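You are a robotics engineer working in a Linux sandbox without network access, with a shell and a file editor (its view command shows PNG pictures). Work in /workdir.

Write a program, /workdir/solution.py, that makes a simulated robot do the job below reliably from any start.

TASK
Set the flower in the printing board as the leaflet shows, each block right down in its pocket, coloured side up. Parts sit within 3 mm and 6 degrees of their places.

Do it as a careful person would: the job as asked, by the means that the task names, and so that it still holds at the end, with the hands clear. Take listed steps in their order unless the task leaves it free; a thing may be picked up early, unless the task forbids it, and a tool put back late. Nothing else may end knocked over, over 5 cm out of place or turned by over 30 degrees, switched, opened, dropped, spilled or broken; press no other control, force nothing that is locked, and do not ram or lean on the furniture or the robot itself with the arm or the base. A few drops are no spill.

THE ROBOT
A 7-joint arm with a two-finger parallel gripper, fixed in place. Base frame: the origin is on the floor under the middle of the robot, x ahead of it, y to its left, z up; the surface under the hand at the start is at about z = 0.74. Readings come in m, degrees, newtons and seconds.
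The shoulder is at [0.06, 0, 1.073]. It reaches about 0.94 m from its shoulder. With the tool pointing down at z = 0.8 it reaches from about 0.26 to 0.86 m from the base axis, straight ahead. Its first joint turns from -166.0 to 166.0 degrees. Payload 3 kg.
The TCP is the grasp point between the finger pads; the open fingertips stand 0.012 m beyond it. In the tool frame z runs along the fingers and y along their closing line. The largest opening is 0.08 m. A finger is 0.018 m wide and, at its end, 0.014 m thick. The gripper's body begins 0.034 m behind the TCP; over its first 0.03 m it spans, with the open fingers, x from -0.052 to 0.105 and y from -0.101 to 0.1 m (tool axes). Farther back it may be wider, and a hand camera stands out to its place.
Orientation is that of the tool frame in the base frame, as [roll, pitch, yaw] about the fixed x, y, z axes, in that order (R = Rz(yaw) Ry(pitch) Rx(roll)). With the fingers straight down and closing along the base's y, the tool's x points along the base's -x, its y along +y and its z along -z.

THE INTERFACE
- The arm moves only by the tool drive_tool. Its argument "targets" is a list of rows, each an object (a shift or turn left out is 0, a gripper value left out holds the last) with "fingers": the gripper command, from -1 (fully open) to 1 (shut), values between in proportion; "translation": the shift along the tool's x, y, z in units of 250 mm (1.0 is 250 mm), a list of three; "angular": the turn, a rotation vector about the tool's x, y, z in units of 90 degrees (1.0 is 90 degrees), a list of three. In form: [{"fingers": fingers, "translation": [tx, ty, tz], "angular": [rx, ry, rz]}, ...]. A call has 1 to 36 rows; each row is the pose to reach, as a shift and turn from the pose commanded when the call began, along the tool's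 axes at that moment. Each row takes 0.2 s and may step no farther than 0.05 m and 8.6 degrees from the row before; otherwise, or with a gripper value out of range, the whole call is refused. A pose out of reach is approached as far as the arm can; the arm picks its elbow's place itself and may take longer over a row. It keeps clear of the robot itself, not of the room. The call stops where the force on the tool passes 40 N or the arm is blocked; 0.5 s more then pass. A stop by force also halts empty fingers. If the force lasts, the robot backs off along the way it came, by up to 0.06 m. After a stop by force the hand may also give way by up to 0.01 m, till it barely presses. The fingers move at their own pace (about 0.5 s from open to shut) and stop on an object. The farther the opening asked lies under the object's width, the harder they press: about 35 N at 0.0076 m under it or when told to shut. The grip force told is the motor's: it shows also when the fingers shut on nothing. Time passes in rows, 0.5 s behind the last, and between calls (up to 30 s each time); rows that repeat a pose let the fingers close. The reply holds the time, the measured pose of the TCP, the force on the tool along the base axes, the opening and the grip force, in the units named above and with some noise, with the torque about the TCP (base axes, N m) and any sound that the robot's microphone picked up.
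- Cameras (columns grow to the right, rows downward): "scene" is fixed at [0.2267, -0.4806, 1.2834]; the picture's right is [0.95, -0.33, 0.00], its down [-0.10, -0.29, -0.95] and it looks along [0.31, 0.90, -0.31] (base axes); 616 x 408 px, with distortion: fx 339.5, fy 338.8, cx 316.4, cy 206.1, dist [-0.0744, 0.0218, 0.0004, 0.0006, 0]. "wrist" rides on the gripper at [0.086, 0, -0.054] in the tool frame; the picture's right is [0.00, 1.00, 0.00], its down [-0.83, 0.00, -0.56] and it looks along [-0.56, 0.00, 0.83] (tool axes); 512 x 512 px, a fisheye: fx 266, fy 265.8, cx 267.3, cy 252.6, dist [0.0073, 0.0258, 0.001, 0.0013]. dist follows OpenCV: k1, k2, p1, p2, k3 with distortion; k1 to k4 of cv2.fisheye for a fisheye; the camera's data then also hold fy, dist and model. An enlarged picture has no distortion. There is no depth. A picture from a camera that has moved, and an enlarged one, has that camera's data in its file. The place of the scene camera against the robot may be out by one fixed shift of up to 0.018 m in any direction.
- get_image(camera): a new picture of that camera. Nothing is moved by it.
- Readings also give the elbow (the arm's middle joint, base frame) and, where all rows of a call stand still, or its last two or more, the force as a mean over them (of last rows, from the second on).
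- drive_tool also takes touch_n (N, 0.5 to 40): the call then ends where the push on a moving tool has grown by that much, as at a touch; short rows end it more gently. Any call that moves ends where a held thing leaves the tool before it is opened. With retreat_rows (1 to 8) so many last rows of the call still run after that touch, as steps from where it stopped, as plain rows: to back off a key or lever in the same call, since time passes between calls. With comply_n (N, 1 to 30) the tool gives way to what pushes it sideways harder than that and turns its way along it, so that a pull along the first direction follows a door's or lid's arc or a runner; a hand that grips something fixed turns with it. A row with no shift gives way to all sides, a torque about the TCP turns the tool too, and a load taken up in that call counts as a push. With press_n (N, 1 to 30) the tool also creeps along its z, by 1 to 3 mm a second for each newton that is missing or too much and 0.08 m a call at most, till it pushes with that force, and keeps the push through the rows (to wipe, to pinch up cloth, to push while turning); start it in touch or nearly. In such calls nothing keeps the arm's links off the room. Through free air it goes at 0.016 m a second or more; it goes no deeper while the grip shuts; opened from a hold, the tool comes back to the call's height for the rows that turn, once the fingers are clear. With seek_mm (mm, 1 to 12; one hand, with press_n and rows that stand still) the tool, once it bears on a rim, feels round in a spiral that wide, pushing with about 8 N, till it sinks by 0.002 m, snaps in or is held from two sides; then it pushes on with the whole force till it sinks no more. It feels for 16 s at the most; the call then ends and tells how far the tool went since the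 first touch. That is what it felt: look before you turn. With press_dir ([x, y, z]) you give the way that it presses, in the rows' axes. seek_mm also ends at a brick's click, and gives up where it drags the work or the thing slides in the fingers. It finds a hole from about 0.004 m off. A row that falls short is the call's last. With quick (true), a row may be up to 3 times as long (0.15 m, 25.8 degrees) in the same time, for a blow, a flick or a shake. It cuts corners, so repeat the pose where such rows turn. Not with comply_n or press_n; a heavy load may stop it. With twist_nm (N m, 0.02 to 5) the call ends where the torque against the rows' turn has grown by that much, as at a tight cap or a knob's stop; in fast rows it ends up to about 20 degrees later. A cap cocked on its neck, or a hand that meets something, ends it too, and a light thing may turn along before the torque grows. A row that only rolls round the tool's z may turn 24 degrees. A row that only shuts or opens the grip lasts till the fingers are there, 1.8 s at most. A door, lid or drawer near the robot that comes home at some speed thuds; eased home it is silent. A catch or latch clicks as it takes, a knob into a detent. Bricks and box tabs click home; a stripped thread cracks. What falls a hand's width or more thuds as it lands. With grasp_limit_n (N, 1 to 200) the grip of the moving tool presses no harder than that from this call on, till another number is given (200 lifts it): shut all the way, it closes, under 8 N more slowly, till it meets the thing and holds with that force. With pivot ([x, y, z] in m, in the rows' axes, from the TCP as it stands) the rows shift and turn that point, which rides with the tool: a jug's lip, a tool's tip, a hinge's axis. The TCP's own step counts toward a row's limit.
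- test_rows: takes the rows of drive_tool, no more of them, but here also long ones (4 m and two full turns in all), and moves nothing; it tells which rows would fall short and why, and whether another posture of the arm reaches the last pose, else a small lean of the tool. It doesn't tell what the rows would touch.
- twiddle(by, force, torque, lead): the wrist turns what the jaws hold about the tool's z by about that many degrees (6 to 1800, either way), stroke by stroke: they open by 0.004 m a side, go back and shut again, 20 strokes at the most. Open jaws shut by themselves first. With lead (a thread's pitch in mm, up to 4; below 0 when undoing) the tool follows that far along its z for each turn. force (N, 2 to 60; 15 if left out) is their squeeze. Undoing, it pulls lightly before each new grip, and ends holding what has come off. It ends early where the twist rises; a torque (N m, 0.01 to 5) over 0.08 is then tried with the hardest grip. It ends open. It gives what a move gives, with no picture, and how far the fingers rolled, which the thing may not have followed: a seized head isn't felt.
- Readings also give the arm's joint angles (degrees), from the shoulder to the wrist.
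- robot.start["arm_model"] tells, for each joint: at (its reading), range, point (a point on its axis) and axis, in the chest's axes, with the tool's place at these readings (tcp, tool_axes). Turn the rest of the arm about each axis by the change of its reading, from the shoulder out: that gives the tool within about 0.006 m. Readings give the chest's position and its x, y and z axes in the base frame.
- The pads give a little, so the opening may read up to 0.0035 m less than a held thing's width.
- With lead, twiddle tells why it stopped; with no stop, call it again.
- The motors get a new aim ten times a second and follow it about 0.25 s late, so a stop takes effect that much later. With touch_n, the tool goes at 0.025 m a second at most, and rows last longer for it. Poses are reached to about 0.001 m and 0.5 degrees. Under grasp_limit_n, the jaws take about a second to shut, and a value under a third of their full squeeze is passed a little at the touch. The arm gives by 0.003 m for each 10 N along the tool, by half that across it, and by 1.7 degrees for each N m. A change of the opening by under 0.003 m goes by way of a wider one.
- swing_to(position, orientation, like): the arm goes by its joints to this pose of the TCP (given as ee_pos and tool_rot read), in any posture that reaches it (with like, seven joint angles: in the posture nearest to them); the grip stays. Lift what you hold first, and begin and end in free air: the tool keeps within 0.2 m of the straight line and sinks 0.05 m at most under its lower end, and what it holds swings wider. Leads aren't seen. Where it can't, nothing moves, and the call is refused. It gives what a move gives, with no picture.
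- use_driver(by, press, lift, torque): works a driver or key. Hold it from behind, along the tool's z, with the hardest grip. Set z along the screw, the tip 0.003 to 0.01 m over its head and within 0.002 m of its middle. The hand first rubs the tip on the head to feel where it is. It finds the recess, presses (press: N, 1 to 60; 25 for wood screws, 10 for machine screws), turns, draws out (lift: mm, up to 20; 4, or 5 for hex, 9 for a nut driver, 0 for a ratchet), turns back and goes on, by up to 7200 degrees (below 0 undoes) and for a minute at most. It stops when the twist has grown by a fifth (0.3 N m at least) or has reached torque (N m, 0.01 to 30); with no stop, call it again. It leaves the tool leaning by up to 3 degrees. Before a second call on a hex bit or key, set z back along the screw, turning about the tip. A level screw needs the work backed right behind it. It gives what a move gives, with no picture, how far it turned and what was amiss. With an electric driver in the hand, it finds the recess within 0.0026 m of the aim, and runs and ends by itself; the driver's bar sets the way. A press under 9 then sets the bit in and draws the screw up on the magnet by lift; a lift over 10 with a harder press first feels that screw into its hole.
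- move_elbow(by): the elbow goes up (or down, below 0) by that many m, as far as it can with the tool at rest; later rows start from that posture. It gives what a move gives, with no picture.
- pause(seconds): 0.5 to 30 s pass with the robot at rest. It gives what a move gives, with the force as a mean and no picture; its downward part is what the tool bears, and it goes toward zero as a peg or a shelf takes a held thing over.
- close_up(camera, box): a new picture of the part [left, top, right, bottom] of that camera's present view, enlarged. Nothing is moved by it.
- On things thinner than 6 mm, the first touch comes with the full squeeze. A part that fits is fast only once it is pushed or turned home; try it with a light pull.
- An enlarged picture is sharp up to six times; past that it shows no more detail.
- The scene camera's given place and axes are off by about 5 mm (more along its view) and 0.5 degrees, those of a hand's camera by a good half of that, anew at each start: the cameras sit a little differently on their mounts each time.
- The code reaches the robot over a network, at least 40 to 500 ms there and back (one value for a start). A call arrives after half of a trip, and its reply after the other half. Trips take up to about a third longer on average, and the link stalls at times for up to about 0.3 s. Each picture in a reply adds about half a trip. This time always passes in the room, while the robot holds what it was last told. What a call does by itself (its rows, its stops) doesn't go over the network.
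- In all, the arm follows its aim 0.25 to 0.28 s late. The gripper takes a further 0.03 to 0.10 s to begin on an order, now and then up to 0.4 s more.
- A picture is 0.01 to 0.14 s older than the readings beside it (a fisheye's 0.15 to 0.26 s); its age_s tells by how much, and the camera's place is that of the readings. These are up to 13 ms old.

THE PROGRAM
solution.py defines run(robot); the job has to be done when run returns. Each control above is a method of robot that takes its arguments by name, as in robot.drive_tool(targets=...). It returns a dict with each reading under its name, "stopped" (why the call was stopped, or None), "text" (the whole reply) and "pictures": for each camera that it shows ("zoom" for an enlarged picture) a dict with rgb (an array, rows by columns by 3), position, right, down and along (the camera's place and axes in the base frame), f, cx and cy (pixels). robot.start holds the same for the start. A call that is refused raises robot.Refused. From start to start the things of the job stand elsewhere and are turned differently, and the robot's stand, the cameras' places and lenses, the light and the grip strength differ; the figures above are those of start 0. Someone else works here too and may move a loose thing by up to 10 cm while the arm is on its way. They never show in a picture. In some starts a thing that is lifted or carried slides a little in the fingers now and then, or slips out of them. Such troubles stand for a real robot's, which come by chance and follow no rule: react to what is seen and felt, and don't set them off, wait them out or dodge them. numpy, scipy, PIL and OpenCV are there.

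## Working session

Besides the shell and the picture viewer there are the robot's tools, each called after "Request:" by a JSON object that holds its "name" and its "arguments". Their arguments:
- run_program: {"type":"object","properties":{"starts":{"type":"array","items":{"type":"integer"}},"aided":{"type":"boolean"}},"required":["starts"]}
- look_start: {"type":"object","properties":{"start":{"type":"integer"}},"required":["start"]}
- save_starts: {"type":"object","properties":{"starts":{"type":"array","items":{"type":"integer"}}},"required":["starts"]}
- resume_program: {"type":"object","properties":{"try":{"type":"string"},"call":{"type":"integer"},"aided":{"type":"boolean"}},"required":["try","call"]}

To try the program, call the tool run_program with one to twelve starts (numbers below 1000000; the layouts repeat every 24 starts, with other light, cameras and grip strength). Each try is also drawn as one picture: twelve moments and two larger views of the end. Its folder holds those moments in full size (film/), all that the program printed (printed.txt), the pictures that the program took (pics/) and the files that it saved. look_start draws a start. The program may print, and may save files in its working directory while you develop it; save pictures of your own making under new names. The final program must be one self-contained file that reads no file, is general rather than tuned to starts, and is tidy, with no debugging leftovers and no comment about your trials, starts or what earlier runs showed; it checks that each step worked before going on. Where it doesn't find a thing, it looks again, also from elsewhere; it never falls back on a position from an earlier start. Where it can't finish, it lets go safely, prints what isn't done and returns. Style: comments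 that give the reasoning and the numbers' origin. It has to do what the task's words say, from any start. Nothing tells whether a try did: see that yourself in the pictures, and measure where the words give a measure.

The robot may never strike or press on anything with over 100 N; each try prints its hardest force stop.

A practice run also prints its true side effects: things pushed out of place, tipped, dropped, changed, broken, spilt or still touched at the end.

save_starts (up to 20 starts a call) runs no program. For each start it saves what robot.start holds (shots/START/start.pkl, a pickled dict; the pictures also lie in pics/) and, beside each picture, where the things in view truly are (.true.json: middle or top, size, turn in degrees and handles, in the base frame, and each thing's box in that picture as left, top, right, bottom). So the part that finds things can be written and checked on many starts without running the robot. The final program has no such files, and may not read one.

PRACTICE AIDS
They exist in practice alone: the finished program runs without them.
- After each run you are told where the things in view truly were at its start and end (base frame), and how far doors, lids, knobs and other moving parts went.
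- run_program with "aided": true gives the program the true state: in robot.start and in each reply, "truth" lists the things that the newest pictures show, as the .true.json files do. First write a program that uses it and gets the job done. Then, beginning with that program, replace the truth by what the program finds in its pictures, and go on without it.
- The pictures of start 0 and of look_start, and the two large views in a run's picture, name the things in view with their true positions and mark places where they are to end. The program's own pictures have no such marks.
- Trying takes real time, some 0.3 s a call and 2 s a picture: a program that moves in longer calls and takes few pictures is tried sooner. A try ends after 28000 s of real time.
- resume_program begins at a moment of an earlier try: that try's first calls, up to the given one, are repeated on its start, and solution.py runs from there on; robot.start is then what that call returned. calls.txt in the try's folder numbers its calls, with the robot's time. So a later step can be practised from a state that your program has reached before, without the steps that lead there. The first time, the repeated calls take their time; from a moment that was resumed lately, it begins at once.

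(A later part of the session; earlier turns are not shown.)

```bash
cd /workdir && cat build.sh && wc -l src/*.py && cat src/10_head.py src/20_kit.py src/30_view.py
```

```text
#!/bin/bash
cd /workdir
if [ "$1" = final ]; then cat src/[0-9]*.py | grep -v '#DBG' > solution.py; else cat src/[0-9]*.py > solution.py; fi
python3 -c "import ast;ast.parse(open('/workdir/solution.py').read())"; wc -l solution.py
   87 src/10_head.py
  100 src/20_kit.py
  133 src/30_view.py
  103 src/40_board.py
  161 src/50_blocks.py
  137 src/60_arm.py
  194 src/70_plan.py
  457 src/80_job.py
    8 src/90_run.py
 1380 total
"""Set the ten blocks of the printing flower into their pockets, as the leaflet shows.

The pockets leave only 0.7 mm of play a side, and the hand camera sits a few mm off its given
place.  So the camera is first calibrated on the board, which is screwed down.  Then each block
is measured where it lies, again in the fingers over its pocket, felt down to the pocket's floor
and checked by sight.  Lengths are in m, angles in degrees, and a pose is a 4 x 4 matrix.
"""
import functools
import itertools
from collections import Counter, namedtuple

import cv2
import numpy as np
from numpy.linalg import inv, norm
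from scipy.interpolate import CubicSpline
from scipy.ndimage import gaussian_filter1d
from scipy.optimize import least_squares
from scipy.spatial.transform import Rotation

MM = 0.001


class GiveUp(Exception):
    """The job can't be carried on."""


# ---------------------------------------------------------------------------------- geometry

def shift(x=0.0, y=0.0, z=0.0):
    pose = np.eye(4)
    pose[:3, 3] = x, y, z
    return pose


def turn(x=0.0, y=0.0, z=0.0):
    """The turn by this rotation vector."""
    pose = np.eye(4)
    pose[:3, :3] = cv2.Rodrigues(np.radians([x, y, z]))[0]
    return pose


def rotation_vector(pose):
    return Rotation.from_matrix(pose[:3, :3]).as_rotvec(degrees=True)


def carried(pose, points):
    """Points of a pose's own frame in its parent's; also for a stack of poses."""
    offset = pose[:3, 3] if pose.ndim == 2 else pose[:, None, :3, 3]
    return np.asarray(points) @ np.swapaxes(pose[..., :3, :3], -1, -2) + offset


def at_height(points, z):
    points = np.asarray(points, float)
    return np.concatenate([points, np.full(points.shape[:-1] + (1,), z)], -1)


def unit(vectors):
    return vectors / (norm(vectors, axis=-1, keepdims=True) + 1e-12)


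def lattice(*axes):
    return np.array(list(itertools.product(*axes)), float)


def yaw_of(pose):
    return np.degrees(np.arctan2(pose[..., 1, 0], pose[..., 0, 0]))


def tilt_of(pose):
    return np.degrees(np.arccos(np.clip(pose[..., 2, 2], -1, 1)))


def apart(a, b):
    return norm(a[:3, 3] - b[:3, 3])


def levelled(pose):
    return shift(*pose[:3, 3]) @ turn(z=yaw_of(pose))


def between(a, b, part):
    """The pose so far along the straight way from a to b."""
    pose = a @ turn(*(part * rotation_vector(inv(a) @ b)))
    pose[:3, 3] += part * (b[:3, 3] - a[:3, 3])
    return pose


# ----------------------------------------------------------------------------------- the kit
# Its sizes are measured in calibrated close-ups, its heights by touch.

TABLE_Z = 0.74               # as given; only for the first search, then the board tells it
BOARD_THICKNESS = 20 * MM
POCKET_DEPTH = 8 * MM
PLAY = 0.7 * MM              # between a block and its pocket's wall
BLOCK_HEIGHT = 23 * MM
CAP_HEIGHT = 9 * MM
# A block is a wooden foot under a coloured cap with a small bevel.  The cap's three edges, as
# (inset from the foot's outline, z):
CAP_EDGES = ((1.2 * MM, 0.0), (0.0, -1.2 * MM), (0.0, -CAP_HEIGHT))


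class Shape:
    """A block's outline.  Its frame: the middle of the top face, x to the tip, z up."""

    def __init__(self, half_rim, fitting_turns):
        """half_rim: points (mm) on one side of the pocket's rim, from the tip to the other end."""
        half = np.array(half_rim, float) * MM
        loop = np.vstack([half, half[-2:0:-1] * (1, -1), half[:1]])
        run = np.r_[0, np.cumsum(norm(np.diff(loop, axis=0), axis=1))]
        curve = CubicSpline(run, loop, bc_type="periodic")
        along = np.linspace(0, run[-1], 120, endpoint=False)
        self.tangents = at_height(unit(curve(along, 1)), 0)
        self.normals = np.cross(self.tangents, (0, 0, 1))
        self.rim = at_height(curve(along), 0)
        self.cap = [self.ring(*edge) for edge in CAP_EDGES]
        self.foot = [self.ring(0, -CAP_HEIGHT), self.ring(0, -BLOCK_HEIGHT)]
        self.hull = np.vstack([self.ring(0, 0), self.foot[1]])[::3]
        self.fitting_turns = fitting_turns
        # The painted surface in pieces: their middles, and normals that are as long as their areas.
        cell, edge = 4 * MM, np.float32(self.cap[1][:, :2])
        top = [place for place in cell * lattice(*[np.arange(-12.5, 13)] * 2)
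               if cv2.pointPolygonTest(edge, tuple(place), False) > 0]
        self.skin = np.vstack([at_height(top, 0), self.ring(0, -0.2 * CAP_HEIGHT)[::4],
                               self.ring(0, -0.8 * CAP_HEIGHT)[2::4]])
        self.areas = np.vstack([[(0, 0, cv2.contourArea(edge) / len(top))] * len(top),
                                *(self.normals[first::4] * along[4] * CAP_HEIGHT / 2 for first in (0, 2))])
        self.middle = at_height(np.mean(top, 0), -BLOCK_HEIGHT / 2)      # its centre of mass

    def ring(self, inset, z):
        return self.rim - (PLAY + inset) * self.normals + (0, 0, z)


def slot(length, width):
    """Half the rim of a slot with round ends; a circle if it is as long as wide."""
    angles = np.linspace(0, np.pi / 2, 9)[:-1]
    straight = (length - width) / 2
    end = np.c_[straight + width / 2 * np.cos(angles), width / 2 * np.sin(angles)]
    side = [(x, width / 2) for x in np.linspace(straight, -straight, int(straight) + 1)]
    return np.vstack([end, side, end[::-1] * (-1, 1)])


DISC = Shape(slot(39.3, 39.3), range(0, 360, 30))
BAR = Shape(slot(95.2, 15.6), (0, 180))
PETAL = Shape([(27.64, 0), (27.36, 1.13), (26.74, 2.07), (25.15, 3.53), (21.32, 5.86),
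               (15.21, 8.69), (7.87, 11.45), (0.31, 13.54), (-7.47, 14.6), (-14.17, 14.17),
               (-19.52, 12.51), (-23.97, 9.17), (-26.82, 4.42), (-27.59, 0)], (0,))
LEAF = Shape([(34.74, 0), (34.1, 1.31), (33.09, 2.14), (31.24, 3.11), (26.25, 5.29),
              (18.65, 8.22), (9.65, 11.3), (0.5, 13.89), (-8.88, 15.41), (-17.02, 15.51),
              (-23.66, 14.11), (-29.49, 10.71), (-33.42, 5.3), (-34.56, 0)], (0,))

Kind = namedtuple("Kind", "name shape colour count")
CENTRE = Kind("flower centre", DISC, "brown", 1)
YELLOW = Kind("yellow petal", PETAL, "yellow", 3)
ORANGE = Kind("orange petal", PETAL, "orange", 3)
STALK = Kind("stalk", BAR, "green", 1)
LEAVES = Kind("leaf", LEAF, "green", 2)
KINDS = (CENTRE, YELLOW, ORANGE, STALK, LEAVES)          # in the order of the leaflet's steps

# The board's frame: on its top face in the middle of the flower, x away from the stalk.
BOARD_CORNERS = at_height([(-0.185, -0.1), (0.085, -0.1), (0.085, 0.1), (-0.185, 0.1)], 0)
BOARD_MIDDLE = BOARD_CORNERS.mean(0)
PETAL_ANGLES = range(30, 360, 60)
RIMS = ([(DISC, shift())]
        + [(PETAL, turn(z=angle) @ shift(55 * MM) @ turn(z=180)) for angle in PETAL_ANGLES]
        + [(BAR, shift(-126 * MM))]
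        + [(LEAF, shift(-134 * MM, side * 52 * MM) @ turn(z=side * 60)) for side in (1, -1)])

# The leaflet's frame: on the table under the middle of its lower edge, x to its back.  On the
# card, places are (to the right, up) from there.
LEAFLET_SIZE = (0.425, 0.305)
LEAFLET_LEAN = 31
LEAFLET_DRAWINGS = MM * np.array([                       # the corners of its eight brown boards
    [(-174, 248), (-107, 233), (-132, 160), (-195, 177)],
    [(-102, 241), (-2, 218), (-2, 141), (-102, 141)],
    [(29, 232), (97, 219), (72, 145), (4, 159)], [(131, 234), (198, 220), (173, 146), (106, 160)],
    [(-193, 108), (-104, 108), (-106, 8), (-203, 26)], [(-74, 102), (-6, 89), (-31, 15), (-98, 29)],
    [(28, 114), (96, 100), (71, 27), (3, 41)], [(112, 116), (190, 116), (190, 12), (112, 12)]])
DRAWN_FLOWER = MM * np.array((151, 83))                  # in the drawing "from above"
DRAWN_PETAL_RADIUS = 24 * MM


def on_card(places):
    """Places on the card as points of the leaflet's frame."""
    lean = np.radians(LEAFLET_LEAN)
    return np.asarray(places) @ [(0, -1, 0), (np.sin(lean), 0, np.cos(lean))] + (0, 0, 3 * MM)


# ---------------------------------------------------------------------------------- pictures

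def colour_cast(rgb):
    """The camera's tint, from all that is nearly grey: mostly the table."""
    pixels = rgb[::4, ::4].reshape(-1, 3).astype(float)
    high, low = pixels.max(1), pixels.min(1)
    grey = pixels[(high > 50) & (high < 250) & (low > 0.75 * high)]
    return np.median(grey / grey.mean(1, keepdims=True), 0) if len(grey) else np.ones(3)


def paints(rgb, lenient=False):
    """Which pixels show each paint.  Hue and saturation are about: brown 20, 0.45; orange 23, 0.75;
    yellow 42, 0.8; green 100, 0.45; bare wood 23 to 35, up to 0.55.  Where red is overexposed, all
    warm hues drift up.  The 12 grey levels that are added keep shadows from looking coloured."""
    hue, value = cv2.cvtColor(np.float32(rgb), cv2.COLOR_RGB2HSV)[..., 0], rgb.max(-1)
    saturation = np.ptp(rgb, axis=-1) / (value + 12)
    vivid = saturation > np.interp(hue, (36, 46), (0.58, 0.42)) - 0.1 * lenient
    reddish = hue < np.interp(value, (70, 235), (30, 36))
    redder_than_wood = hue < np.interp(saturation, (0.27, 0.5), (20.5, 25)) + 3 * lenient
    return {"brown": redder_than_wood & (abs(saturation - 0.46) < 0.19 + 0.06 * lenient),
            "orange": vivid & reddish,
            "yellow": vivid & ~reddish & (hue < 65),
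            "green": (hue >= 65) & (hue < 135) & (saturation > 0.22)}


def tint(rgb):
    """Colours with most of their brightness taken out, so that a shadow's edge counts for little."""
    return np.concatenate([0.3 * rgb, 400 * (rgb + 4) / (rgb + 4).sum(-1, keepdims=True)], -1)


class View:
    """A picture with its camera's lens and pose (x right, y down, z ahead)."""

    def __init__(self, picture, mount=np.eye(4), cast=None):
        self.cast = colour_cast(picture["rgb"]) if cast is None else cast
        self.rgb = np.float32(picture["rgb"] / self.cast)
        self.size = np.array(self.rgb.shape[1::-1])
        axes = np.transpose([picture["right"], picture["down"], picture["along"]])
        self.given = shift(*picture["position"])
        self.given[:3, :3] = Rotation.from_matrix(axes).as_matrix()
        self.mount = mount
        self.focal = np.array([picture["f"], picture.get("fy", picture["f"])])
        self.middle = np.array([picture["cx"], picture["cy"]])
        self.model, self.dist = picture.get("model"), picture.get("dist")

    @property
    def pose(self):
        return self.given @ self.mount

    @property
    def eye(self):
        return self.pose[:3, 3]

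    def pixels(self, points):
        """Where points appear, by OpenCV's lens models."""
        local = carried(inv(self.pose), points)
        flat, ahead = local[..., :2], local[..., 2:]
        if self.model == "fisheye":
            angle = np.arctan2(norm(flat, axis=-1, keepdims=True), ahead)
            flat = unit(flat) * angle * np.polyval([*self.dist[3::-1], 1], angle ** 2)
        else:
            flat = flat / np.maximum(ahead, 1e-3)
            if self.dist is not None:
                k1, k2, p1, p2, k3 = self.dist
                r2 = (flat ** 2).sum(-1, keepdims=True)
                flat = (flat * (np.polyval([k3, k2, k1, 1], r2) + 2 * flat @ [[p2], [p1]])
                        + r2 * (p2, p1))
        return np.clip(flat * self.focal + self.middle, -9999, 9999)

    def rays(self, pixels):
        """The directions in which pixels look."""
        flat = (np.reshape(pixels, (-1, 1, 2)) - self.middle) / self.focal
        if self.dist is not None:
            lens = cv2.fisheye if self.model == "fisheye" else cv2
            flat = lens.undistortPoints(flat, np.eye(3), np.array(self.dist, float))
        return unit(at_height(flat[:, 0], 1)) @ self.pose[:3, :3].T

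    def on_level(self, pixels, z):
        rays = self.rays(pixels)
        return self.eye + rays * (z - self.eye[2]) / np.minimum(rays[:, 2:], -1e-3)

    def shows(self, points, border=3):
        pixels = self.pixels(points)
        inside = ((pixels > border) & (pixels < self.size - 1 - border)).all(-1)
        if self.model == "fisheye":                      # its corners are black
            inside &= norm(pixels - self.middle, axis=-1) < 0.57 * self.size[0] - border
        return inside

    def sample(self, points, image=None):
        """The picture's colours, or another image's values, at a 2-D array of points."""
        pixels = np.float32(self.pixels(points))
        return cv2.remap(self.rgb if image is None else image, pixels, None, cv2.INTER_LINEAR)

    def outline(self, points):
        """The mask of a convex body."""
        mask = np.zeros(self.rgb.shape[:2], np.uint8)
        hull = cv2.convexHull(np.int32(np.round(16 * self.pixels(points))))
        return cv2.fillConvexPoly(mask, hull, 1, shift=4).astype(bool)

    def colour_masks(self):
        return paints(cv2.GaussianBlur(self.rgb, (0, 0), 0.8))


def find_edges(view, points, tangents, outward, reach, weigh, measure=np.asarray):
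    """Search the picture across a model's outline, up to `reach` either way.

    weigh(inner colours, outer colours) tells how much a step looks like the edge sought.  Gives
    which points found one, and the normals of the planes through the camera and these edges.
    """
    sight = points - view.eye
    across = unit(np.cross(tangents, sight))
    across *= np.sign((across * outward).sum(1, keepdims=True))
    per_metre = norm(view.pixels(points + MM * across) - view.pixels(points), axis=1) / MM
    step = 0.5 / max(np.median(per_metre), 100)          # half a pixel
    side = 5                                             # steps from an edge to clean colour
    count = int(max(reach / step, 4)) + side
    offsets = step * np.arange(-count, count + 1)
    lines = points[:, None] + across[:, None] * offsets[:, None]
    colours = view.sample(lines)
    slope = norm(gaussian_filter1d(measure(colours), 1.5, axis=1, order=1), axis=2)[:, side:-side]
    smooth = gaussian_filter1d(colours, 1.5, axis=1)
    score = slope * weigh(smooth[:, :-2 * side], smooth[:, 2 * side:])
    rows, last = np.arange(len(points)), slope.shape[1] - 2
    best = np.clip(score.argmax(1), 1, last)
    found = (score[rows, best] > 0.5) & view.shows(lines[:, [0, -1]]).all(1)
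    for _ in range(2):                                   # on to the slope's own peak
        best = np.clip(best - 1 + np.argmax([slope[rows, best + k] for k in (-1, 0, 1)], 0), 1, last)
    before, peak, after = (slope[rows, best + k] for k in (-1, 0, 1))
    fraction = np.clip((before - after) / (2 * np.minimum(before - 2 * peak + after, -1e-6)), -1, 1)
    edges = sight + across * (offsets[best + side] + step * fraction)[:, None]
    return found, unit(np.cross(tangents, edges))[found]
```

```bash
cd /workdir && cat src/40_board.py src/50_blocks.py
```

```text
# ---------------------------------------------------------------------- the board and leaflet

def search_board(view):
    """Match the board's pattern on the picture as seen from above: (correlation, pose)."""
    cell, half = 3 * MM, 58                              # 58 cells span half its diagonal

    def detail(image):                                   # so that the pockets count most
        return cv2.GaussianBlur(image, (0, 0), 1.2) - cv2.GaussianBlur(image, (0, 0), 6)

    xs, ys = np.arange(-0.3, 1.1, cell), np.arange(-1.1, 1.1, cell)      # all within reach
    plan = view.sample(at_height(np.dstack(np.meshgrid(xs, ys)), TABLE_Z + BOARD_THICKNESS))
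    warmth = (plan[..., 0] - plan[..., 2]) / (plan[..., 0] + 12)         # the table 0, petals 0.75
    wood = detail(plan[..., 1] * np.float32(np.interp(warmth, (0.05, 0.2, 0.55, 0.7), (0, 1, 1, 0))))
    wood[::2] += 2                                       # a blank area has no defined correlation

    def match(yaw):
        pattern = np.zeros((2 * half + 1, 2 * half + 1), np.float32)
        outlines = [(BOARD_CORNERS, 1)] + [(carried(pose, shape.rim), 0) for shape, pose in RIMS]
        for outline, value in outlines:
            cells = carried(turn(z=yaw), outline - BOARD_MIDDLE)[:, :2] / cell + half
            cv2.fillPoly(pattern, [np.int32(np.round(cells))], value)
        scores = cv2.matchTemplate(wood, detail(pattern), cv2.TM_CCOEFF_NORMED)
        _, score, _, (column, row) = cv2.minMaxLoc(scores)
        middle = shift(xs[column + half], ys[row + half], TABLE_Z + BOARD_THICKNESS)
        return score, yaw, middle @ turn(z=yaw) @ shift(*-BOARD_MIDDLE)

    _, rough, _ = max(match(yaw) for yaw in range(0, 360, 6))
    score, _, pose = max(match(yaw) for yaw in range(rough - 4, rough + 5))
    return score, pose


def calibrate(views, board):
    """Fit the board's pose and the hand camera's mounting error to the pockets' rims.

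    Views from several headings tell a shifted camera from a shifted board; leaning ones do the
    same for the height.  Gives the board, the mount and the share of the rims that agree.
    """
    rims = np.vstack([carried(pose, shape.rim) for shape, pose in RIMS])
    tangents = np.vstack([shape.tangents @ pose[:3, :3].T for shape, pose in RIMS])

    def darker_inside(inner, outer):
        return np.clip(4 * (outer.sum(2) / (inner.sum(2) + 10) - 1), 0, 1)

    def poses(x):                                        # x is in mm and degrees
        return board @ shift(*MM * x[:3]) @ turn(z=x[3]), shift(*MM * x[4:7]) @ turn(*x[7:])

    def misses(x):
        moved, mount = poses(x)
        return np.concatenate([(carried(inv(view.given @ mount) @ moved, points) * planes).sum(1)
                               for view, points, planes in seen]) / MM

    x = np.zeros(10)
    spread = np.array([30, 30, 5, 10, 3, 3, 3, 0.3, 0.3, 0.3])           # the errors to expect
    for reach in (8 * MM, 4 * MM, 2 * MM, 1 * MM):
        moved, mount = poses(x)
        along = tangents @ moved[:3, :3].T
        seen = []
        for view in views:
            view.mount = mount
            found, planes = find_edges(view, carried(moved, rims), along,
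                                       np.cross(along, (0, 0, 1)), reach, darker_inside)
            seen.append((view, rims[found], planes @ view.pose[:3, :3]))
        x = least_squares(lambda x: np.r_[misses(x), 0.2 * x / spread], x, loss="soft_l1",
                          f_scale=0.1 * reach / MM).x
    return (*poses(x), (abs(misses(x)) < 0.4).sum() / (len(rims) * len(views)))


def search_leaflet(view, board):
    """Match the leaflet's brown drawings on white, behind the board: (correlation, pose)."""
    places = lattice(np.arange(-0.205, 0.21, 0.01), np.arange(0.005, 0.27, 0.01))
    outlines = np.float32(LEAFLET_DRAWINGS)
    depth = [max(cv2.pointPolygonTest(o, tuple(p), True) for o in outlines) for p in places]
    pattern = np.clip(depth, -4 * MM, 4 * MM)
    pattern = unit(pattern - pattern.mean())
    warmth = np.clip((view.rgb[..., 0] - view.rgb[..., 2]) / (view.rgb[..., 0] + 12), 0, 0.25)
    points = on_card(places)

    def pose(x, y, yaw):
        return board @ shift(x, y, -BOARD_THICKNESS) @ turn(z=yaw)

    best, steps, span = np.array([0.2, 0.0, 0.0]), np.array([0.016, 0.02, 4.0]), range(-7, 8)
    for blur in (4, 2, 1, 1, 1):                         # from coarse to fine
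        tries = best + steps * lattice(span, span, span)
        seen = view.sample(carried(np.array([pose(*t) for t in tries]), points),
                           cv2.GaussianBlur(warmth, (0, 0), blur))
        scores = unit(seen - seen.mean(1, keepdims=True)) @ pattern
        best, steps, span = tries[scores.argmax()], steps / 2, range(-3, 4)
    return scores.max(), pose(*best)


def read_petals(view, leaflet):
    """The six petals' kinds in the drawing "from above", or None if it isn't clear."""
    masks = view.colour_masks()
    angles = np.radians(PETAL_ANGLES)
    petals = DRAWN_FLOWER + DRAWN_PETAL_RADIUS * np.c_[-np.sin(angles), np.cos(angles)]
    patches = carried(leaflet, on_card(petals[:, None] + MM * lattice(range(-6, 7), range(-6, 7))))
    yellow, orange = (view.sample(patches, np.float32(masks[colour])).mean(1)
                      for colour in ("yellow", "orange"))
    if abs(yellow - orange).min() < 0.1 or (yellow > orange).sum() != YELLOW.count:
        return None
    return [YELLOW if more else ORANGE for more in yellow > orange]


# -------------------------------------------------------------------------------- the blocks

class Block:
    def __init__(self, kind, pose, inspected=False):
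        self.kind, self.pose = kind, pose
        self.inspected = inspected                       # from several sides, so it may lie any way

    @property
    def points(self):
        return carried(self.pose, self.kind.shape.hull)

    @property
    def middle(self):
        return carried(self.pose, self.kind.shape.middle)


def seated(pose, pocket):
    """A little within the 3 mm and 6 degrees that are allowed.  The pocket's walls see to the yaw."""
    return apart(pose, pocket.pose) < 2.5 * MM and tilt_of(pose) < 4


def cap_mask(view, shape, pose):
    """Where a block's paint should show; seen from below, its foot hides a part."""
    mask = view.outline(carried(pose, np.vstack(shape.cap)))
    if carried(inv(pose), view.eye)[2] < -CAP_HEIGHT:
        mask &= ~view.outline(carried(pose, np.vstack(shape.foot)))
    return mask


def cap_border(shape, eye):
    """The border of the paint as seen from eye, in the block's frame: points, tangents and
    outward directions.  An edge is on it where just one of its painted faces is in sight."""
    up = np.array([0.0, 0.0, 1.0])
    faces = (up, shape.normals + up, shape.normals)                      # top, bevel, wall
    visible = [((eye - ring) * face).sum(1) > 0 for ring, face in zip(shape.cap, faces)]
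    chosen = np.concatenate([visible[0] != visible[1], visible[1] != visible[2], visible[2]])
    lower = np.sign(eye[2] + CAP_HEIGHT) * shape.normals - up
    return (np.vstack(shape.cap)[chosen], np.vstack([shape.tangents] * 3)[chosen],
            np.vstack([faces[1], faces[1], lower])[chosen])


# Which of a pose's six numbers may change.  Between the flat pads, a block can't roll.
LEVEL, UPRIGHT, GRIPPED, FREE = [0, 1, 5], [0, 1, 2, 5], [0, 1, 2, 4, 5], [0, 1, 2, 3, 4, 5]


def fit_block(views, kind, pose, free, reaches):
    """Draw a block's model onto the border of its paint, searching less far (mm) each round.
    Gives the pose and the share of the border that then lies on an edge."""
    def leaving_paint(inner, outer):                     # gloss and shade may dull the paint
        inside = 0.7 * paints(inner)[kind.colour] + 0.3 * paints(inner, lenient=True)[kind.colour]
        return inside * ~paints(outer)[kind.colour]

    if kind.shape is DISC:                               # its turn doesn't show
        free = [axis for axis in free if axis != 5]
    pixel = np.mean([apart(view.pose, pose) / view.focal[0] for view in views]) / MM
    for reach in np.maximum(reaches, 2.5 * pixel):       # no finer than the pictures' blur
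        slopes, misses, total = [], [], 0
        for view in views:
            eye, axes = carried(inv(pose), view.eye), pose[:3, :3]
            points, tangents, outward = cap_border(kind.shape, eye)
            if len(points) < 10:
                continue
            found, planes = find_edges(view, carried(pose, points), tangents @ axes.T,
                                       outward @ axes.T, reach * MM, leaving_paint, tint)
            planes, total = planes @ axes, total + len(points)
            slopes.append(np.c_[planes, np.radians(np.cross(points[found], planes)) / MM][:, free])
            misses.append(((points[found] - eye) * planes).sum(1) / MM)
        if sum(map(len, misses)) < 20:
            return pose, 0.0
        slopes, misses, change = np.vstack(slopes), np.concatenate(misses), np.zeros(6)
        for scale in reach * np.array([1, 0.5, 0.25, 0.15, 0.15]):       # outliers count ever less
            weighted = slopes.T / (1 + ((misses + slopes @ change[free]) / scale) ** 2)
            change[free] = -np.linalg.solve(weighted @ slopes + 0.01 * reach ** 2 * np.eye(len(free)),
                                            weighted @ misses)
        pose = pose @ shift(*MM * change[:3]) @ turn(*change[3:])
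    return pose, (abs(misses + slopes @ change[free]) < 0.6 * reach).sum() / total


def search_pose(sights, shape, guess, spread):
    """The pose whose painted faces cover most of the paint and least else.

    sights: views, each with an image that is 1 on the paint, -1 off it and 0 where it is hidden.
    Poses are scattered round the guess (spread: three mm, three degrees), and round the best of
    them again, ever more narrowly.
    """
    random = np.random.default_rng(0)
    sights = [(view, cv2.GaussianBlur(np.float32(image), (0, 0), 1.5)) for view, image in sights]
    poses, count = guess[None], 2400
    for stage in range(9):
        steps, scatter = np.tile(np.eye(4), (count, 1, 1)), random.normal(0, spread, (count, 6))
        steps[:, :3, 3] = MM * scatter[:, :3]
        steps[:, :3, :3] = Rotation.from_rotvec(scatter[:, 3:], degrees=True).as_matrix()
        poses = np.concatenate([poses, np.resize(poses, steps.shape) @ steps])
        points, areas = carried(poses, shape.skin), shape.areas @ poses[:, :3, :3].swapaxes(1, 2)
        scores = sum((np.maximum((areas * unit(view.eye - points)).sum(2), 0)
                      * view.sample(points, image)).sum(1) / norm(view.eye - poses[:, :3, 3], axis=1) ** 2
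                     for view, image in sights)
        poses = poses[np.argsort(-scores)[:120 // (stage + 1)]]
        spread = 0.7 * np.minimum(spread, (4, 4, 4, 18, 18, 18))
    return poses[0]


def patches(view, mask, z):
    """The mask's solid patches that could be a cap or a part of one (a cap shows 2 to 25 square
    cm): (patch, its middle if it is at height z)."""
    mask = cv2.morphologyEx(np.uint8(mask), cv2.MORPH_CLOSE, np.ones((3, 3)))
    mask = cv2.morphologyEx(mask, cv2.MORPH_OPEN, np.ones((3, 3)))
    for contour in cv2.findContours(mask, cv2.RETR_EXTERNAL, cv2.CHAIN_APPROX_NONE)[0]:
        patch = cv2.drawContours(np.zeros_like(mask), [contour], 0, 1, -1).astype(bool)
        moments = cv2.moments(np.float32(view.on_level(contour, z)[:, :2] / MM))
        if patch.sum() > 40 and 120 < moments["m00"] < 6000 and mask[patch].mean() > 0.6:
            yield patch, at_height(MM * np.array([moments["m10"], moments["m01"]]) / moments["m00"], z)


def upright_block(view, colour, patch, middle):
    """The upright block that explains a patch of paint with its top at middle, or None."""
    def overlap(kind, pose):
        mask = cap_mask(view, kind.shape, pose)
        return (mask & patch).sum() / (mask | patch).sum()

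    # The patch holds the cap's near wall too, so its middle lies half way down the cap.
    sight = middle - view.eye
    place = shift(*(middle - sight * CAP_HEIGHT / 2 / sight[2])[:2], middle[2])
    tries = [(kind, place @ turn(z=yaw) @ shift(-kind.shape.middle[0]))
             for kind in KINDS if kind.colour == colour
             for yaw in range(0, 360 // len(kind.shape.fitting_turns), 12)]
    kind, rough = max(tries, key=lambda t: overlap(*t))
    if overlap(kind, rough) < 0.45:
        return None
    pose, agreed = max((fit_block([view], kind, rough @ turn(z=yaw), LEVEL, (5, 3, 2, 1.5))
                        for yaw in (0, 180)), key=lambda fit: fit[1])
    return Block(kind, pose) if agreed > 0.75 and overlap(kind, pose) > 0.6 else None


def lying_block(sights, kinds, place, levels):
    """The block of these kinds that lies near a place in any pose, by several views; or None.
    levels are the heights of what it may lie flat on."""
    span = np.arange(-0.04, 0.041, 0.004)
    cube = place + lattice(span, span, span)
    paint = [view.sample(cube[None], cv2.GaussianBlur(np.float32(image > 0), (0, 0), 20))[0]
             for view, image in sights]
    x, y, z = cube[np.prod(np.add(paint, 0.05), 0).argmax()]             # where all views see paint
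    # Upside down it shows just a narrow band, which a search of all poses would miss.
    guesses = ([(shift(x, y, z) @ turn(x=side), (6, 6, 6, 90, 90, 90)) for side in (0, 180)]
               + [(shift(x, y, level) @ turn(x=180), (12, 12, 1, 2, 2, 120)) for level in levels])
    views, found = [view for view, _ in sights], []
    for kind, (guess, spread) in itertools.product(kinds, guesses):
        pose = search_pose(sights, kind.shape, guess, spread)
        found.append((*fit_block(views, kind, pose, FREE, (3, 2, 1.5, 1)), kind))
    pose, agreed, kind = max(found, key=lambda fit: fit[1])
    print("   lying", kind.name, pose[:3, 3] / MM, pose[2, :3], [round(float(f[1]), 2) for f in found])  #DBG
    # So flat a cap tells its tilt poorly: take it to stand upright where that fits about as well.
    upright, share = fit_block(views, kind, levelled(pose), UPRIGHT, (3, 1.5, 1))
    print("   upright", upright[2, 3], round(share, 2))  #DBG
    if share > agreed - 0.08 and abs(levels + BLOCK_HEIGHT - upright[2, 3]).min() < 2.5 * MM:
        pose = upright
    elif kind.shape is DISC:                             # let its x be level, as the others' is
        pose = pose @ turn(z=np.degrees(np.arctan2(-pose[2, 0], pose[2, 1])))
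    return Block(kind, pose, inspected=True) if agreed > 0.5 else None
```

```bash
cd /workdir && cat src/60_arm.py src/70_plan.py
```

```text
# ----------------------------------------------------------------------------------- the arm

DOWN = turn(y=180)           # fingers down, the hand camera looking along x
WIDEST = 0.08
FINGERTIP = 12 * MM          # beyond the TCP
# Points of the tool's frame, after its given sizes: one finger's end, from its pad outward; and
# the body with the camera.
FINGER = MM * lattice(np.linspace(-9, 9, 5), np.linspace(0, 14, 4), (12, 0))
HAND = MM * np.vstack([lattice((-35, 0, 35), np.linspace(-101, 101, 13), (-34, -100)),
                       lattice((-52, 50, 70, 90, 108), (-24, -8, 8, 24), (-34, -70))])


def heading_of(tool):
    return np.degrees(np.arctan2(-tool[..., 0, 1], tool[..., 1, 1]))


def wrapped(angle):
    """An angle of the hand against the arm, in the turn that is centred on the last joint's range."""
    return (angle + 135) % 360 - 135


class Arm:
    """Drives the tool to poses of the base frame and tells which poses suit the arm."""

    def __init__(self, robot):
        self.robot, self.reading = robot, robot.start
        self.aim = self.pose                             # the commanded pose, which rows start from
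        self.failures = []                               # poses in which a grip came to nothing
        model = robot.start["arm_model"]
        shoulder, elbow, wrist = (np.array(model["point"][joint]) for joint in (0, 3, 4))
        self.shoulder = shoulder + robot.start["chest position"]
        self.upper, self.fore = norm(elbow - shoulder), norm(wrist - elbow)
        self.crank = np.arccos(unit(wrist - elbow) @ model["axis"][4])
        self.hand = (model["tcp"] - wrist) @ model["axis"][6]
        self.offset = norm(np.cross(model["tcp"] - wrist, model["axis"][6]))

    @property
    def pose(self):
        pose = shift(*self.reading["ee_pos"])
        pose[:3, :3] = Rotation.from_euler("xyz", self.reading["tool_rot"], degrees=True).as_matrix()
        return pose

    @property
    def gap(self):
        return self.reading["finger_gap"]

    def strain(self, tools):
        """For a stack of tool poses: 0 where the arm is at ease, growing toward its full stretch
        and the wrist's stops, infinite beyond.  The elbow is taken to be up."""
        axis = tools[:, :3, 2]
        neck = wrist = tools[:, :3, 3] - self.hand * axis - self.shoulder
        out = unit(neck * (1, 1, 0))
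        for _ in range(4):                               # the wrist's offset follows the forearm
            span = np.minimum(norm(wrist, axis=1), self.upper + self.fore - 1e-4)
            slope = (np.arccos((self.fore ** 2 + span ** 2 - self.upper ** 2) / (2 * self.fore * span))
                     - np.arcsin(unit(wrist)[:, 2]) + self.crank)[:, None]
            forearm = out * np.cos(slope) - (0, 0, 1) * np.sin(slope)
            side = forearm + 0.15 * out                  # the elbow gives way where the two line up
            side = unit(side - axis * (side * axis).sum(1, keepdims=True))
            side *= np.sign((side * out).sum(1, keepdims=True))
            wrist = neck - self.offset * side
        spare = self.upper + self.fore - norm(wrist, axis=1)
        x, y = np.einsum("nik,ni->kn", tools[:, :3, :2], side)
        to_stop = 164 - abs(wrapped(np.degrees(np.arctan2(-y, -x))) - 45)
        cost = (np.maximum(0.04 - spare, 0) / 0.02) ** 2 + (np.maximum(25 - to_stop, 0) / 15) ** 2
        for failure in self.failures:                    # within 0.03 m and about 20 degrees
            cost += 15 * (norm((tools - failure) * (1, 1, 1, 16), axis=(1, 2)) < 0.5)
        return np.where((spare > 0.008) & (to_stop > 5), cost, np.inf)

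    @property
    def holding(self):
        """The motor's force shows on nothing too; the narrowest block is 14 mm wide."""
        return self.gap > 6 * MM and self.reading["grip_force"] > 3

    def way(self, start, goal):
        """Rows' poses along a straight line, eased in and out.  The hand turns the way round
        that doesn't cross the last joint's stop."""
        headings, leans = [], []
        for tool in (start, goal):
            x, y = tool[:2, 3] - self.shoulder[:2]
            bearing = np.degrees(np.arctan2(y, x))
            headings.append(bearing + wrapped(heading_of(tool) - bearing))
            leans.append(rotation_vector(turn(z=-headings[-1]) @ tool @ DOWN))
        swing, lean, travel = headings[1] - headings[0], leans[1] - leans[0], (goal - start)[:3, 3]
        # A row may be 0.05 m and 8.6 degrees long; the first and last are half steps.
        # A block is carried at half speed, so that it doesn't tumble far should it slip out.
        count = int(max(norm(travel) / (0.02 if self.holding else 0.04), np.hypot(swing, norm(lean)) / 7.2)) + 1
        parts = np.r_[(np.arange(count) + 0.5) / count, 1]
        return [shift(*start[:3, 3] + part * travel) @ turn(z=headings[0] + part * swing)
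                @ turn(*leans[0] + part * lean) @ DOWN for part in parts]

    def drive(self, poses, gap=None, **options):
        """Run through poses, one a row.  Tells whether it got to the end."""
        for first in range(0, len(poses), 36):
            part = poses[first:first + 36]
            rows = [{"translation": (step[:3, 3] / 0.25).tolist(),
                     "angular": (rotation_vector(step) / 90).tolist()}
                    for step in inv(self.aim) @ part]
            if gap is not None:
                rows[0]["fingers"] = float(np.clip(1 - 2 * gap / WIDEST, -1, 1))
            self.reading = self.robot.drive_tool(targets=rows, **options)
            if self.reading["stopped"] and "as was asked" not in self.reading["stopped"]: print("   STOP", self.reading["clock"], self.reading["stopped"], self.reading["ee_pos"], self.reading["joint angles"])  #DBG
            if self.reading["stopped"]:                  # the command has moved to the tool
                self.aim = self.pose
                return False
            self.aim = part[-1]
        return True

    def move(self, goal, gap=None):
        return self.drive(self.way(self.aim, goal), gap)

    def feel(self, goal, touch_n, step=5 * MM):
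        """Go straight toward goal till something is touched.  Tells whether the way was free."""
        angle = norm(rotation_vector(inv(self.aim) @ goal))
        count = int(max(apart(self.aim, goal) / step, angle / 4)) + 1
        return self.drive([between(self.aim, goal, (row + 1) / count) for row in range(count)],
                          touch_n=touch_n)

    def press(self, poses, force, **options):
        """Run through poses while bearing straight down."""
        self.drive(poses, press_n=force, press_dir=(-self.aim[2, :3]).tolist(), **options)
        self.aim = self.pose

    def rise(self, height):
        return self.move(shift(z=height) @ self.aim)

    def set_gap(self, gap):
        self.drive([self.aim] * 2, gap)

    def settle(self):
        """Pictures are up to 0.26 s older than their readings, so let the arm come to rest.
        After a stop the commanded pose isn't known exactly.  The tool misses it by 1 mm at most,
        so a larger difference is an error of our own and is taken out."""
        self.reading = self.robot.pause(seconds=0.7)
        self.aim = between(self.aim, self.pose, np.interp(apart(self.aim, self.pose) / MM, (1, 3), (0.3, 0.9)))


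# ---------------------------------------------------------------------------------- planning

HOVER = 0.05                 # from so far before a grip, the block is in mid picture
RELEASE = 6 * MM             # the fingers open by this much to let go among set blocks
SETTLING = 24 * MM           # and by this much where a block may tip as it is let go
DETOUR = 6                   # a second grip is worth a lean of 30 degrees, in the plans' costs
TIPPING = 25                 # a block that is to tip off the board is leant outward by this much

# The tool in the block's frame as it takes hold, and once the pads have squared the block up.
Grip = namedtuple("Grip", "taking holding width gap cost")
Plan = namedtuple("Plan", "cost block grip target pocket", defaults=[None] * 4)


@functools.cache
def grips(shape, square, side=0):
    """Ways to take a block; side is the angle by which it has rolled over.

    A square grip, fit for a pocket, is across the widest part, and 12 mm deep as 15 mm stand out.
    It may pitch about the closing line, which gains reach at no loss of hold.  To set a block
    aside, the grip may also be skewed, rolled, shallow, by its ends or near an end of the stalk.
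    """
    yaws, pitches, rolls, spots = [0], range(-15, 26, 5), [0], [(0, 0)]
    if not square:
        yaws, pitches, rolls = [0] if side else [0, 15, -15, 30, -30, 90], range(-40, 31, 10), range(-20, 21, 10)
        spots = lattice((0, -35 * MM, 35 * MM) if shape is BAR else [0], (0, 6 * MM))
    rounded = shape is DISC and not side                 # and so square to any grip
    yaws = DISC.fitting_turns if rounded else yaws + [yaw + 180 for yaw in yaws]
    widest = shape.hull[shape.hull[:, 1] > shape.hull[:, 1].max() - 0.3 * MM, 0].mean()
    found = []
    for yaw, (offset, shallow) in itertools.product(yaws, spots):
        frame = shift(widest + offset) @ turn(x=-side) @ turn(z=yaw)
        x, y, z = carried(inv(frame), shape.hull).T
        y = y[abs(x) < 10 * MM]                          # what lies between the 18 mm wide pads
        skew = 0 if rounded else abs((yaw + 90) % 180 - 90)
        awkward = {0: 0, 15: 2, 30: 10, 90: 4}[skew] + abs(offset) / 0.02 + shallow / MM
        for pitch, roll in itertools.product(pitches, rolls):
            contact = frame @ shift(0, (y.max() + y.min()) / 2, z.max() + shallow + (abs(pitch) / 12 - 6) * MM)
            taking, holding = (contact @ turn(y=-pitch) @ turn(x=r) @ DOWN @ shift(z=-6 * MM)
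                               for r in (roll, 0))
            if rounded:
                holding = turn(z=-yaw) @ holding
            cost = (pitch / 12) ** 2 + (roll / 4) ** 2 + awkward
            for room, tightness in ((8 * MM, 0), (5 * MM, 0.3), (2.5 * MM, 1.5)):
                gap = np.ptp(y) + 2 * room + abs(roll) * 0.2 * MM
                if gap <= WIDEST:
                    found.append(Grip(taking, holding, np.ptp(y), gap, cost + tightness))
    return found


class Obstacles:
    """A map of heights: the table, the board, blocks, and the leaflet with a margin of 12 mm."""
    CELL, HALF = 2 * MM, 700

    def __init__(self, board, leaflet, blocks):
        table = board[2, 3] - BOARD_THICKNESS
        self.heights = np.full((2 * self.HALF, 2 * self.HALF), table, np.float32)
        self.add(carried(board, BOARD_CORNERS))
        for block in blocks:
            self.add(block.points)
        width, height = LEAFLET_SIZE
        for x, _, z in on_card(lattice([0], np.arange(0, height + 0.01, 0.005))):
            slab = lattice((x - 12 * MM, 0.25), np.array([-1, 1]) * (width / 2 + 12 * MM), [z])
            self.add(carried(leaflet, slab))

    def cells(self, points):
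        return np.int32(np.clip(np.round(points[..., :2] / self.CELL) + self.HALF, 0, 2 * self.HALF - 1))

    def add(self, points):
        hull = cv2.convexHull(self.cells(points))
        left, top, width, height = cv2.boundingRect(hull)
        part = self.heights[top:top + height, left:left + width]
        body = cv2.fillConvexPoly(np.zeros_like(part), hull - (left, top), float(points[:, 2].max()))
        np.maximum(part, body, out=part)

    def room(self, points):
        """How far each set of points keeps above everything."""
        cells = self.cells(points)
        return (points[..., 2] - self.heights[cells[..., 1], cells[..., 0]]).min(-1)

    def allow(self, tools, gaps):
        """Which of these tool poses are free, with the fingers so far open."""
        finger = FINGER + np.multiply.outer(np.broadcast_to(gaps, len(tools)), [(0, 0.5, 0)])
        fingers = np.concatenate([finger, finger * (1, -1, 1)], 1)
        return (self.room(carried(tools, fingers)) > MM) & (self.room(carried(tools, HAND)) > 5 * MM)


class Planner:
    """Finds the easiest ways to move one block, toward these pockets, among the obstacles."""

    def __init__(self, arm, board, obstacles, block, pockets):
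        self.arm, self.board, self.obstacles = arm, board, obstacles
        self.block, self.shape, self.pockets = block, block.kind.shape, pockets

    def effort(self, tools, gaps):
        return np.where(self.obstacles.allow(tools, gaps), self.arm.strain(tools), np.inf)

    def taking_costs(self, pose, choices):
        return (self.effort(pose @ [grip.taking for grip in choices], [grip.gap for grip in choices])
                + [grip.cost for grip in choices])

    def best(self):
        _, y, z = self.block.pose[2, :3]
        side = 90 * round(np.degrees(np.arctan2(y, z)) / 90)
        plans = [self.direct(self.block.pose)]
        if plans[0].cost > DETOUR:
            plans.append(self.detour(grips(self.shape, square=False), *self.free_places()))
        if side and np.isinf(plans[-1].cost):
            plans.append(self.detour(grips(self.shape, square=False, side=side), *self.tipping_places(side)))
        if np.isinf(plans[-1].cost):
            plans.append(self.dragging())
        return min(plans, key=lambda plan: plan.cost)

    def direct(self, pose):
        """Straight from this pose to a pocket."""
        choices, aim = grips(self.shape, square=True), self.arm.aim
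        taking = pose @ [grip.taking for grip in choices]
        # Small costs for travel and turning make the choice stay put as the hand comes near.
        costs = (self.taking_costs(pose, choices) + 2 * norm(taking[:, :2, 3] - aim[:2, 3], axis=1)
                 + 0.15 * norm(taking[:, :3, :3] - aim[:3, :3], axis=(1, 2)))
        best = Plan(np.inf)
        for pocket, angle in itertools.product(self.pockets, self.shape.fitting_turns):
            target = pocket.pose @ turn(z=angle)
            setting = target @ [grip.holding for grip in choices]
            total = (costs + self.effort(setting, [grip.width + RELEASE for grip in choices])
                     + 0.1 * norm(taking[:, :3, :3] - setting[:, :3, :3], axis=(1, 2)))
            if total.min() < best.cost:
                best = Plan(total.min(), self.block, choices[total.argmin()], target, pocket)
        return best

    def detour(self, choices, targets, onward):
        """With one of these grips to one of these poses, which have the onward costs."""
        costs = self.taking_costs(self.block.pose, choices)
        for index in np.argsort(costs)[:min(100, np.isfinite(costs).sum())]:
            plan = self.parking(choices[index], targets, onward)
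            if np.isfinite(plan.cost):
                return plan._replace(cost=costs[index] + DETOUR)
        return Plan(np.inf)

    def parking(self, grip, targets, onward):
        total = self.effort(targets @ grip.holding, min(grip.width + SETTLING, WIDEST)) + onward
        return Plan(total.min(), self.block, grip, targets[total.argmin()])

    def dragging(self):
        """Where no grip fits, the shut fingers bear on the block and draw it 0.04 m toward more
        room and easier reach.  This is told by a grip of no width."""
        block = self.block
        options = lattice(range(0, 360, 15), range(-50, 31, 10))
        top = shift(*block.middle[:2], block.points[:, 2].max())
        tools = np.array([top @ shift(z=9 * MM) @ turn(z=heading) @ turn(y=-lean) @ DOWN @ shift(z=-FINGERTIP)
                          for heading, lean in options])
        costs = self.effort(tools, 0) + (options[:, 1] / 20) ** 2
        steps = np.array([0.04 * turn(z=angle)[:3, 0] for angle in range(0, 360, 15)])
        places = block.middle + steps
        blocked = self.obstacles.room(block.points + steps[:, None] / 2) < -4 * MM
        step = steps[np.argmin(blocked + self.crowding(places, 0.05)
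                               + 3 * np.maximum(norm(places - self.arm.shoulder, axis=1), 0.85))]
        grip = Grip(inv(block.pose) @ tools[costs.argmin()], None, 0, WIDEST, 0)
        return Plan(costs.min() + 10 * DETOUR, block, grip, shift(*step) @ block.pose)

    def crowding(self, places, reach):
        """The share of the table that is taken within reach of each place."""
        around = lattice(*[np.linspace(-reach, reach, 25)] * 2, [0])
        cells = self.obstacles.cells(places[:, None] + around @ self.board[:3, :3].T)
        return (self.obstacles.heights[cells[..., 1], cells[..., 0]] > self.board[2, 3] - 0.015).mean(1)

    def free_places(self):
        """Upright poses on bare table beside the board, and what it costs to go on from each."""
        places = lattice(np.arange(-0.2, 0.01, 0.02), np.r_[-0.4:-0.17:0.02, 0.18:0.41:0.02])
        places = carried(self.board, at_height(places, BLOCK_HEIGHT - BOARD_THICKNESS))
        reach = norm(places[:, :2] - self.arm.shoulder[:2], axis=1)
        costs = (30 * self.crowding(places, 0.06) + abs(reach - 0.6)     # room for the open fingers
                 + 0.3 * norm(places - self.block.middle, axis=1))
        targets = np.array([shift(*place) @ turn(z=yaw)
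                            for place in places[np.argsort(costs)[:2]] for yaw in range(0, 360, 30)])
        return targets, [min(self.direct(target).cost, 20) + 0.1 * norm(target - self.block.pose)
                         for target in targets]

    def tipping_places(self, side):
        """The hand is too wide to stand a block up that has rolled over.  But laid foot outward
        along the board's edge, it tips down the step by a quarter turn.  Leaning and far out
        already, it gathers too little spin to roll on.  Near a corner, an end of it then sticks
        out for the next grip.  Gives these poses, and costs for a crowded landing."""
        lying = turn(x=side) @ shift(*-self.shape.middle)
        lying = turn(z=180 * (lying[1, 2] > 0.5)) @ lying                # y is outward
        _, inner, lowest = carried(lying, self.shape.hull).min(0)
        lying = turn(x=-TIPPING) @ shift(0, -0.72 * inner, -lowest) @ lying
        edges = []
        for x, y, _ in BOARD_CORNERS[[0, 3]]:                            # those away from the leaflet
            edges += [shift(x + 12 * MM, y) @ turn(z=180 * (y < 0)),
                      shift(x, y - 12 * MM * np.sign(y)) @ turn(z=90)]
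        edges = self.board @ edges
        return edges @ lying, 100 * self.crowding((edges @ shift(y=0.056))[:, :3, 3], 0.052)
```

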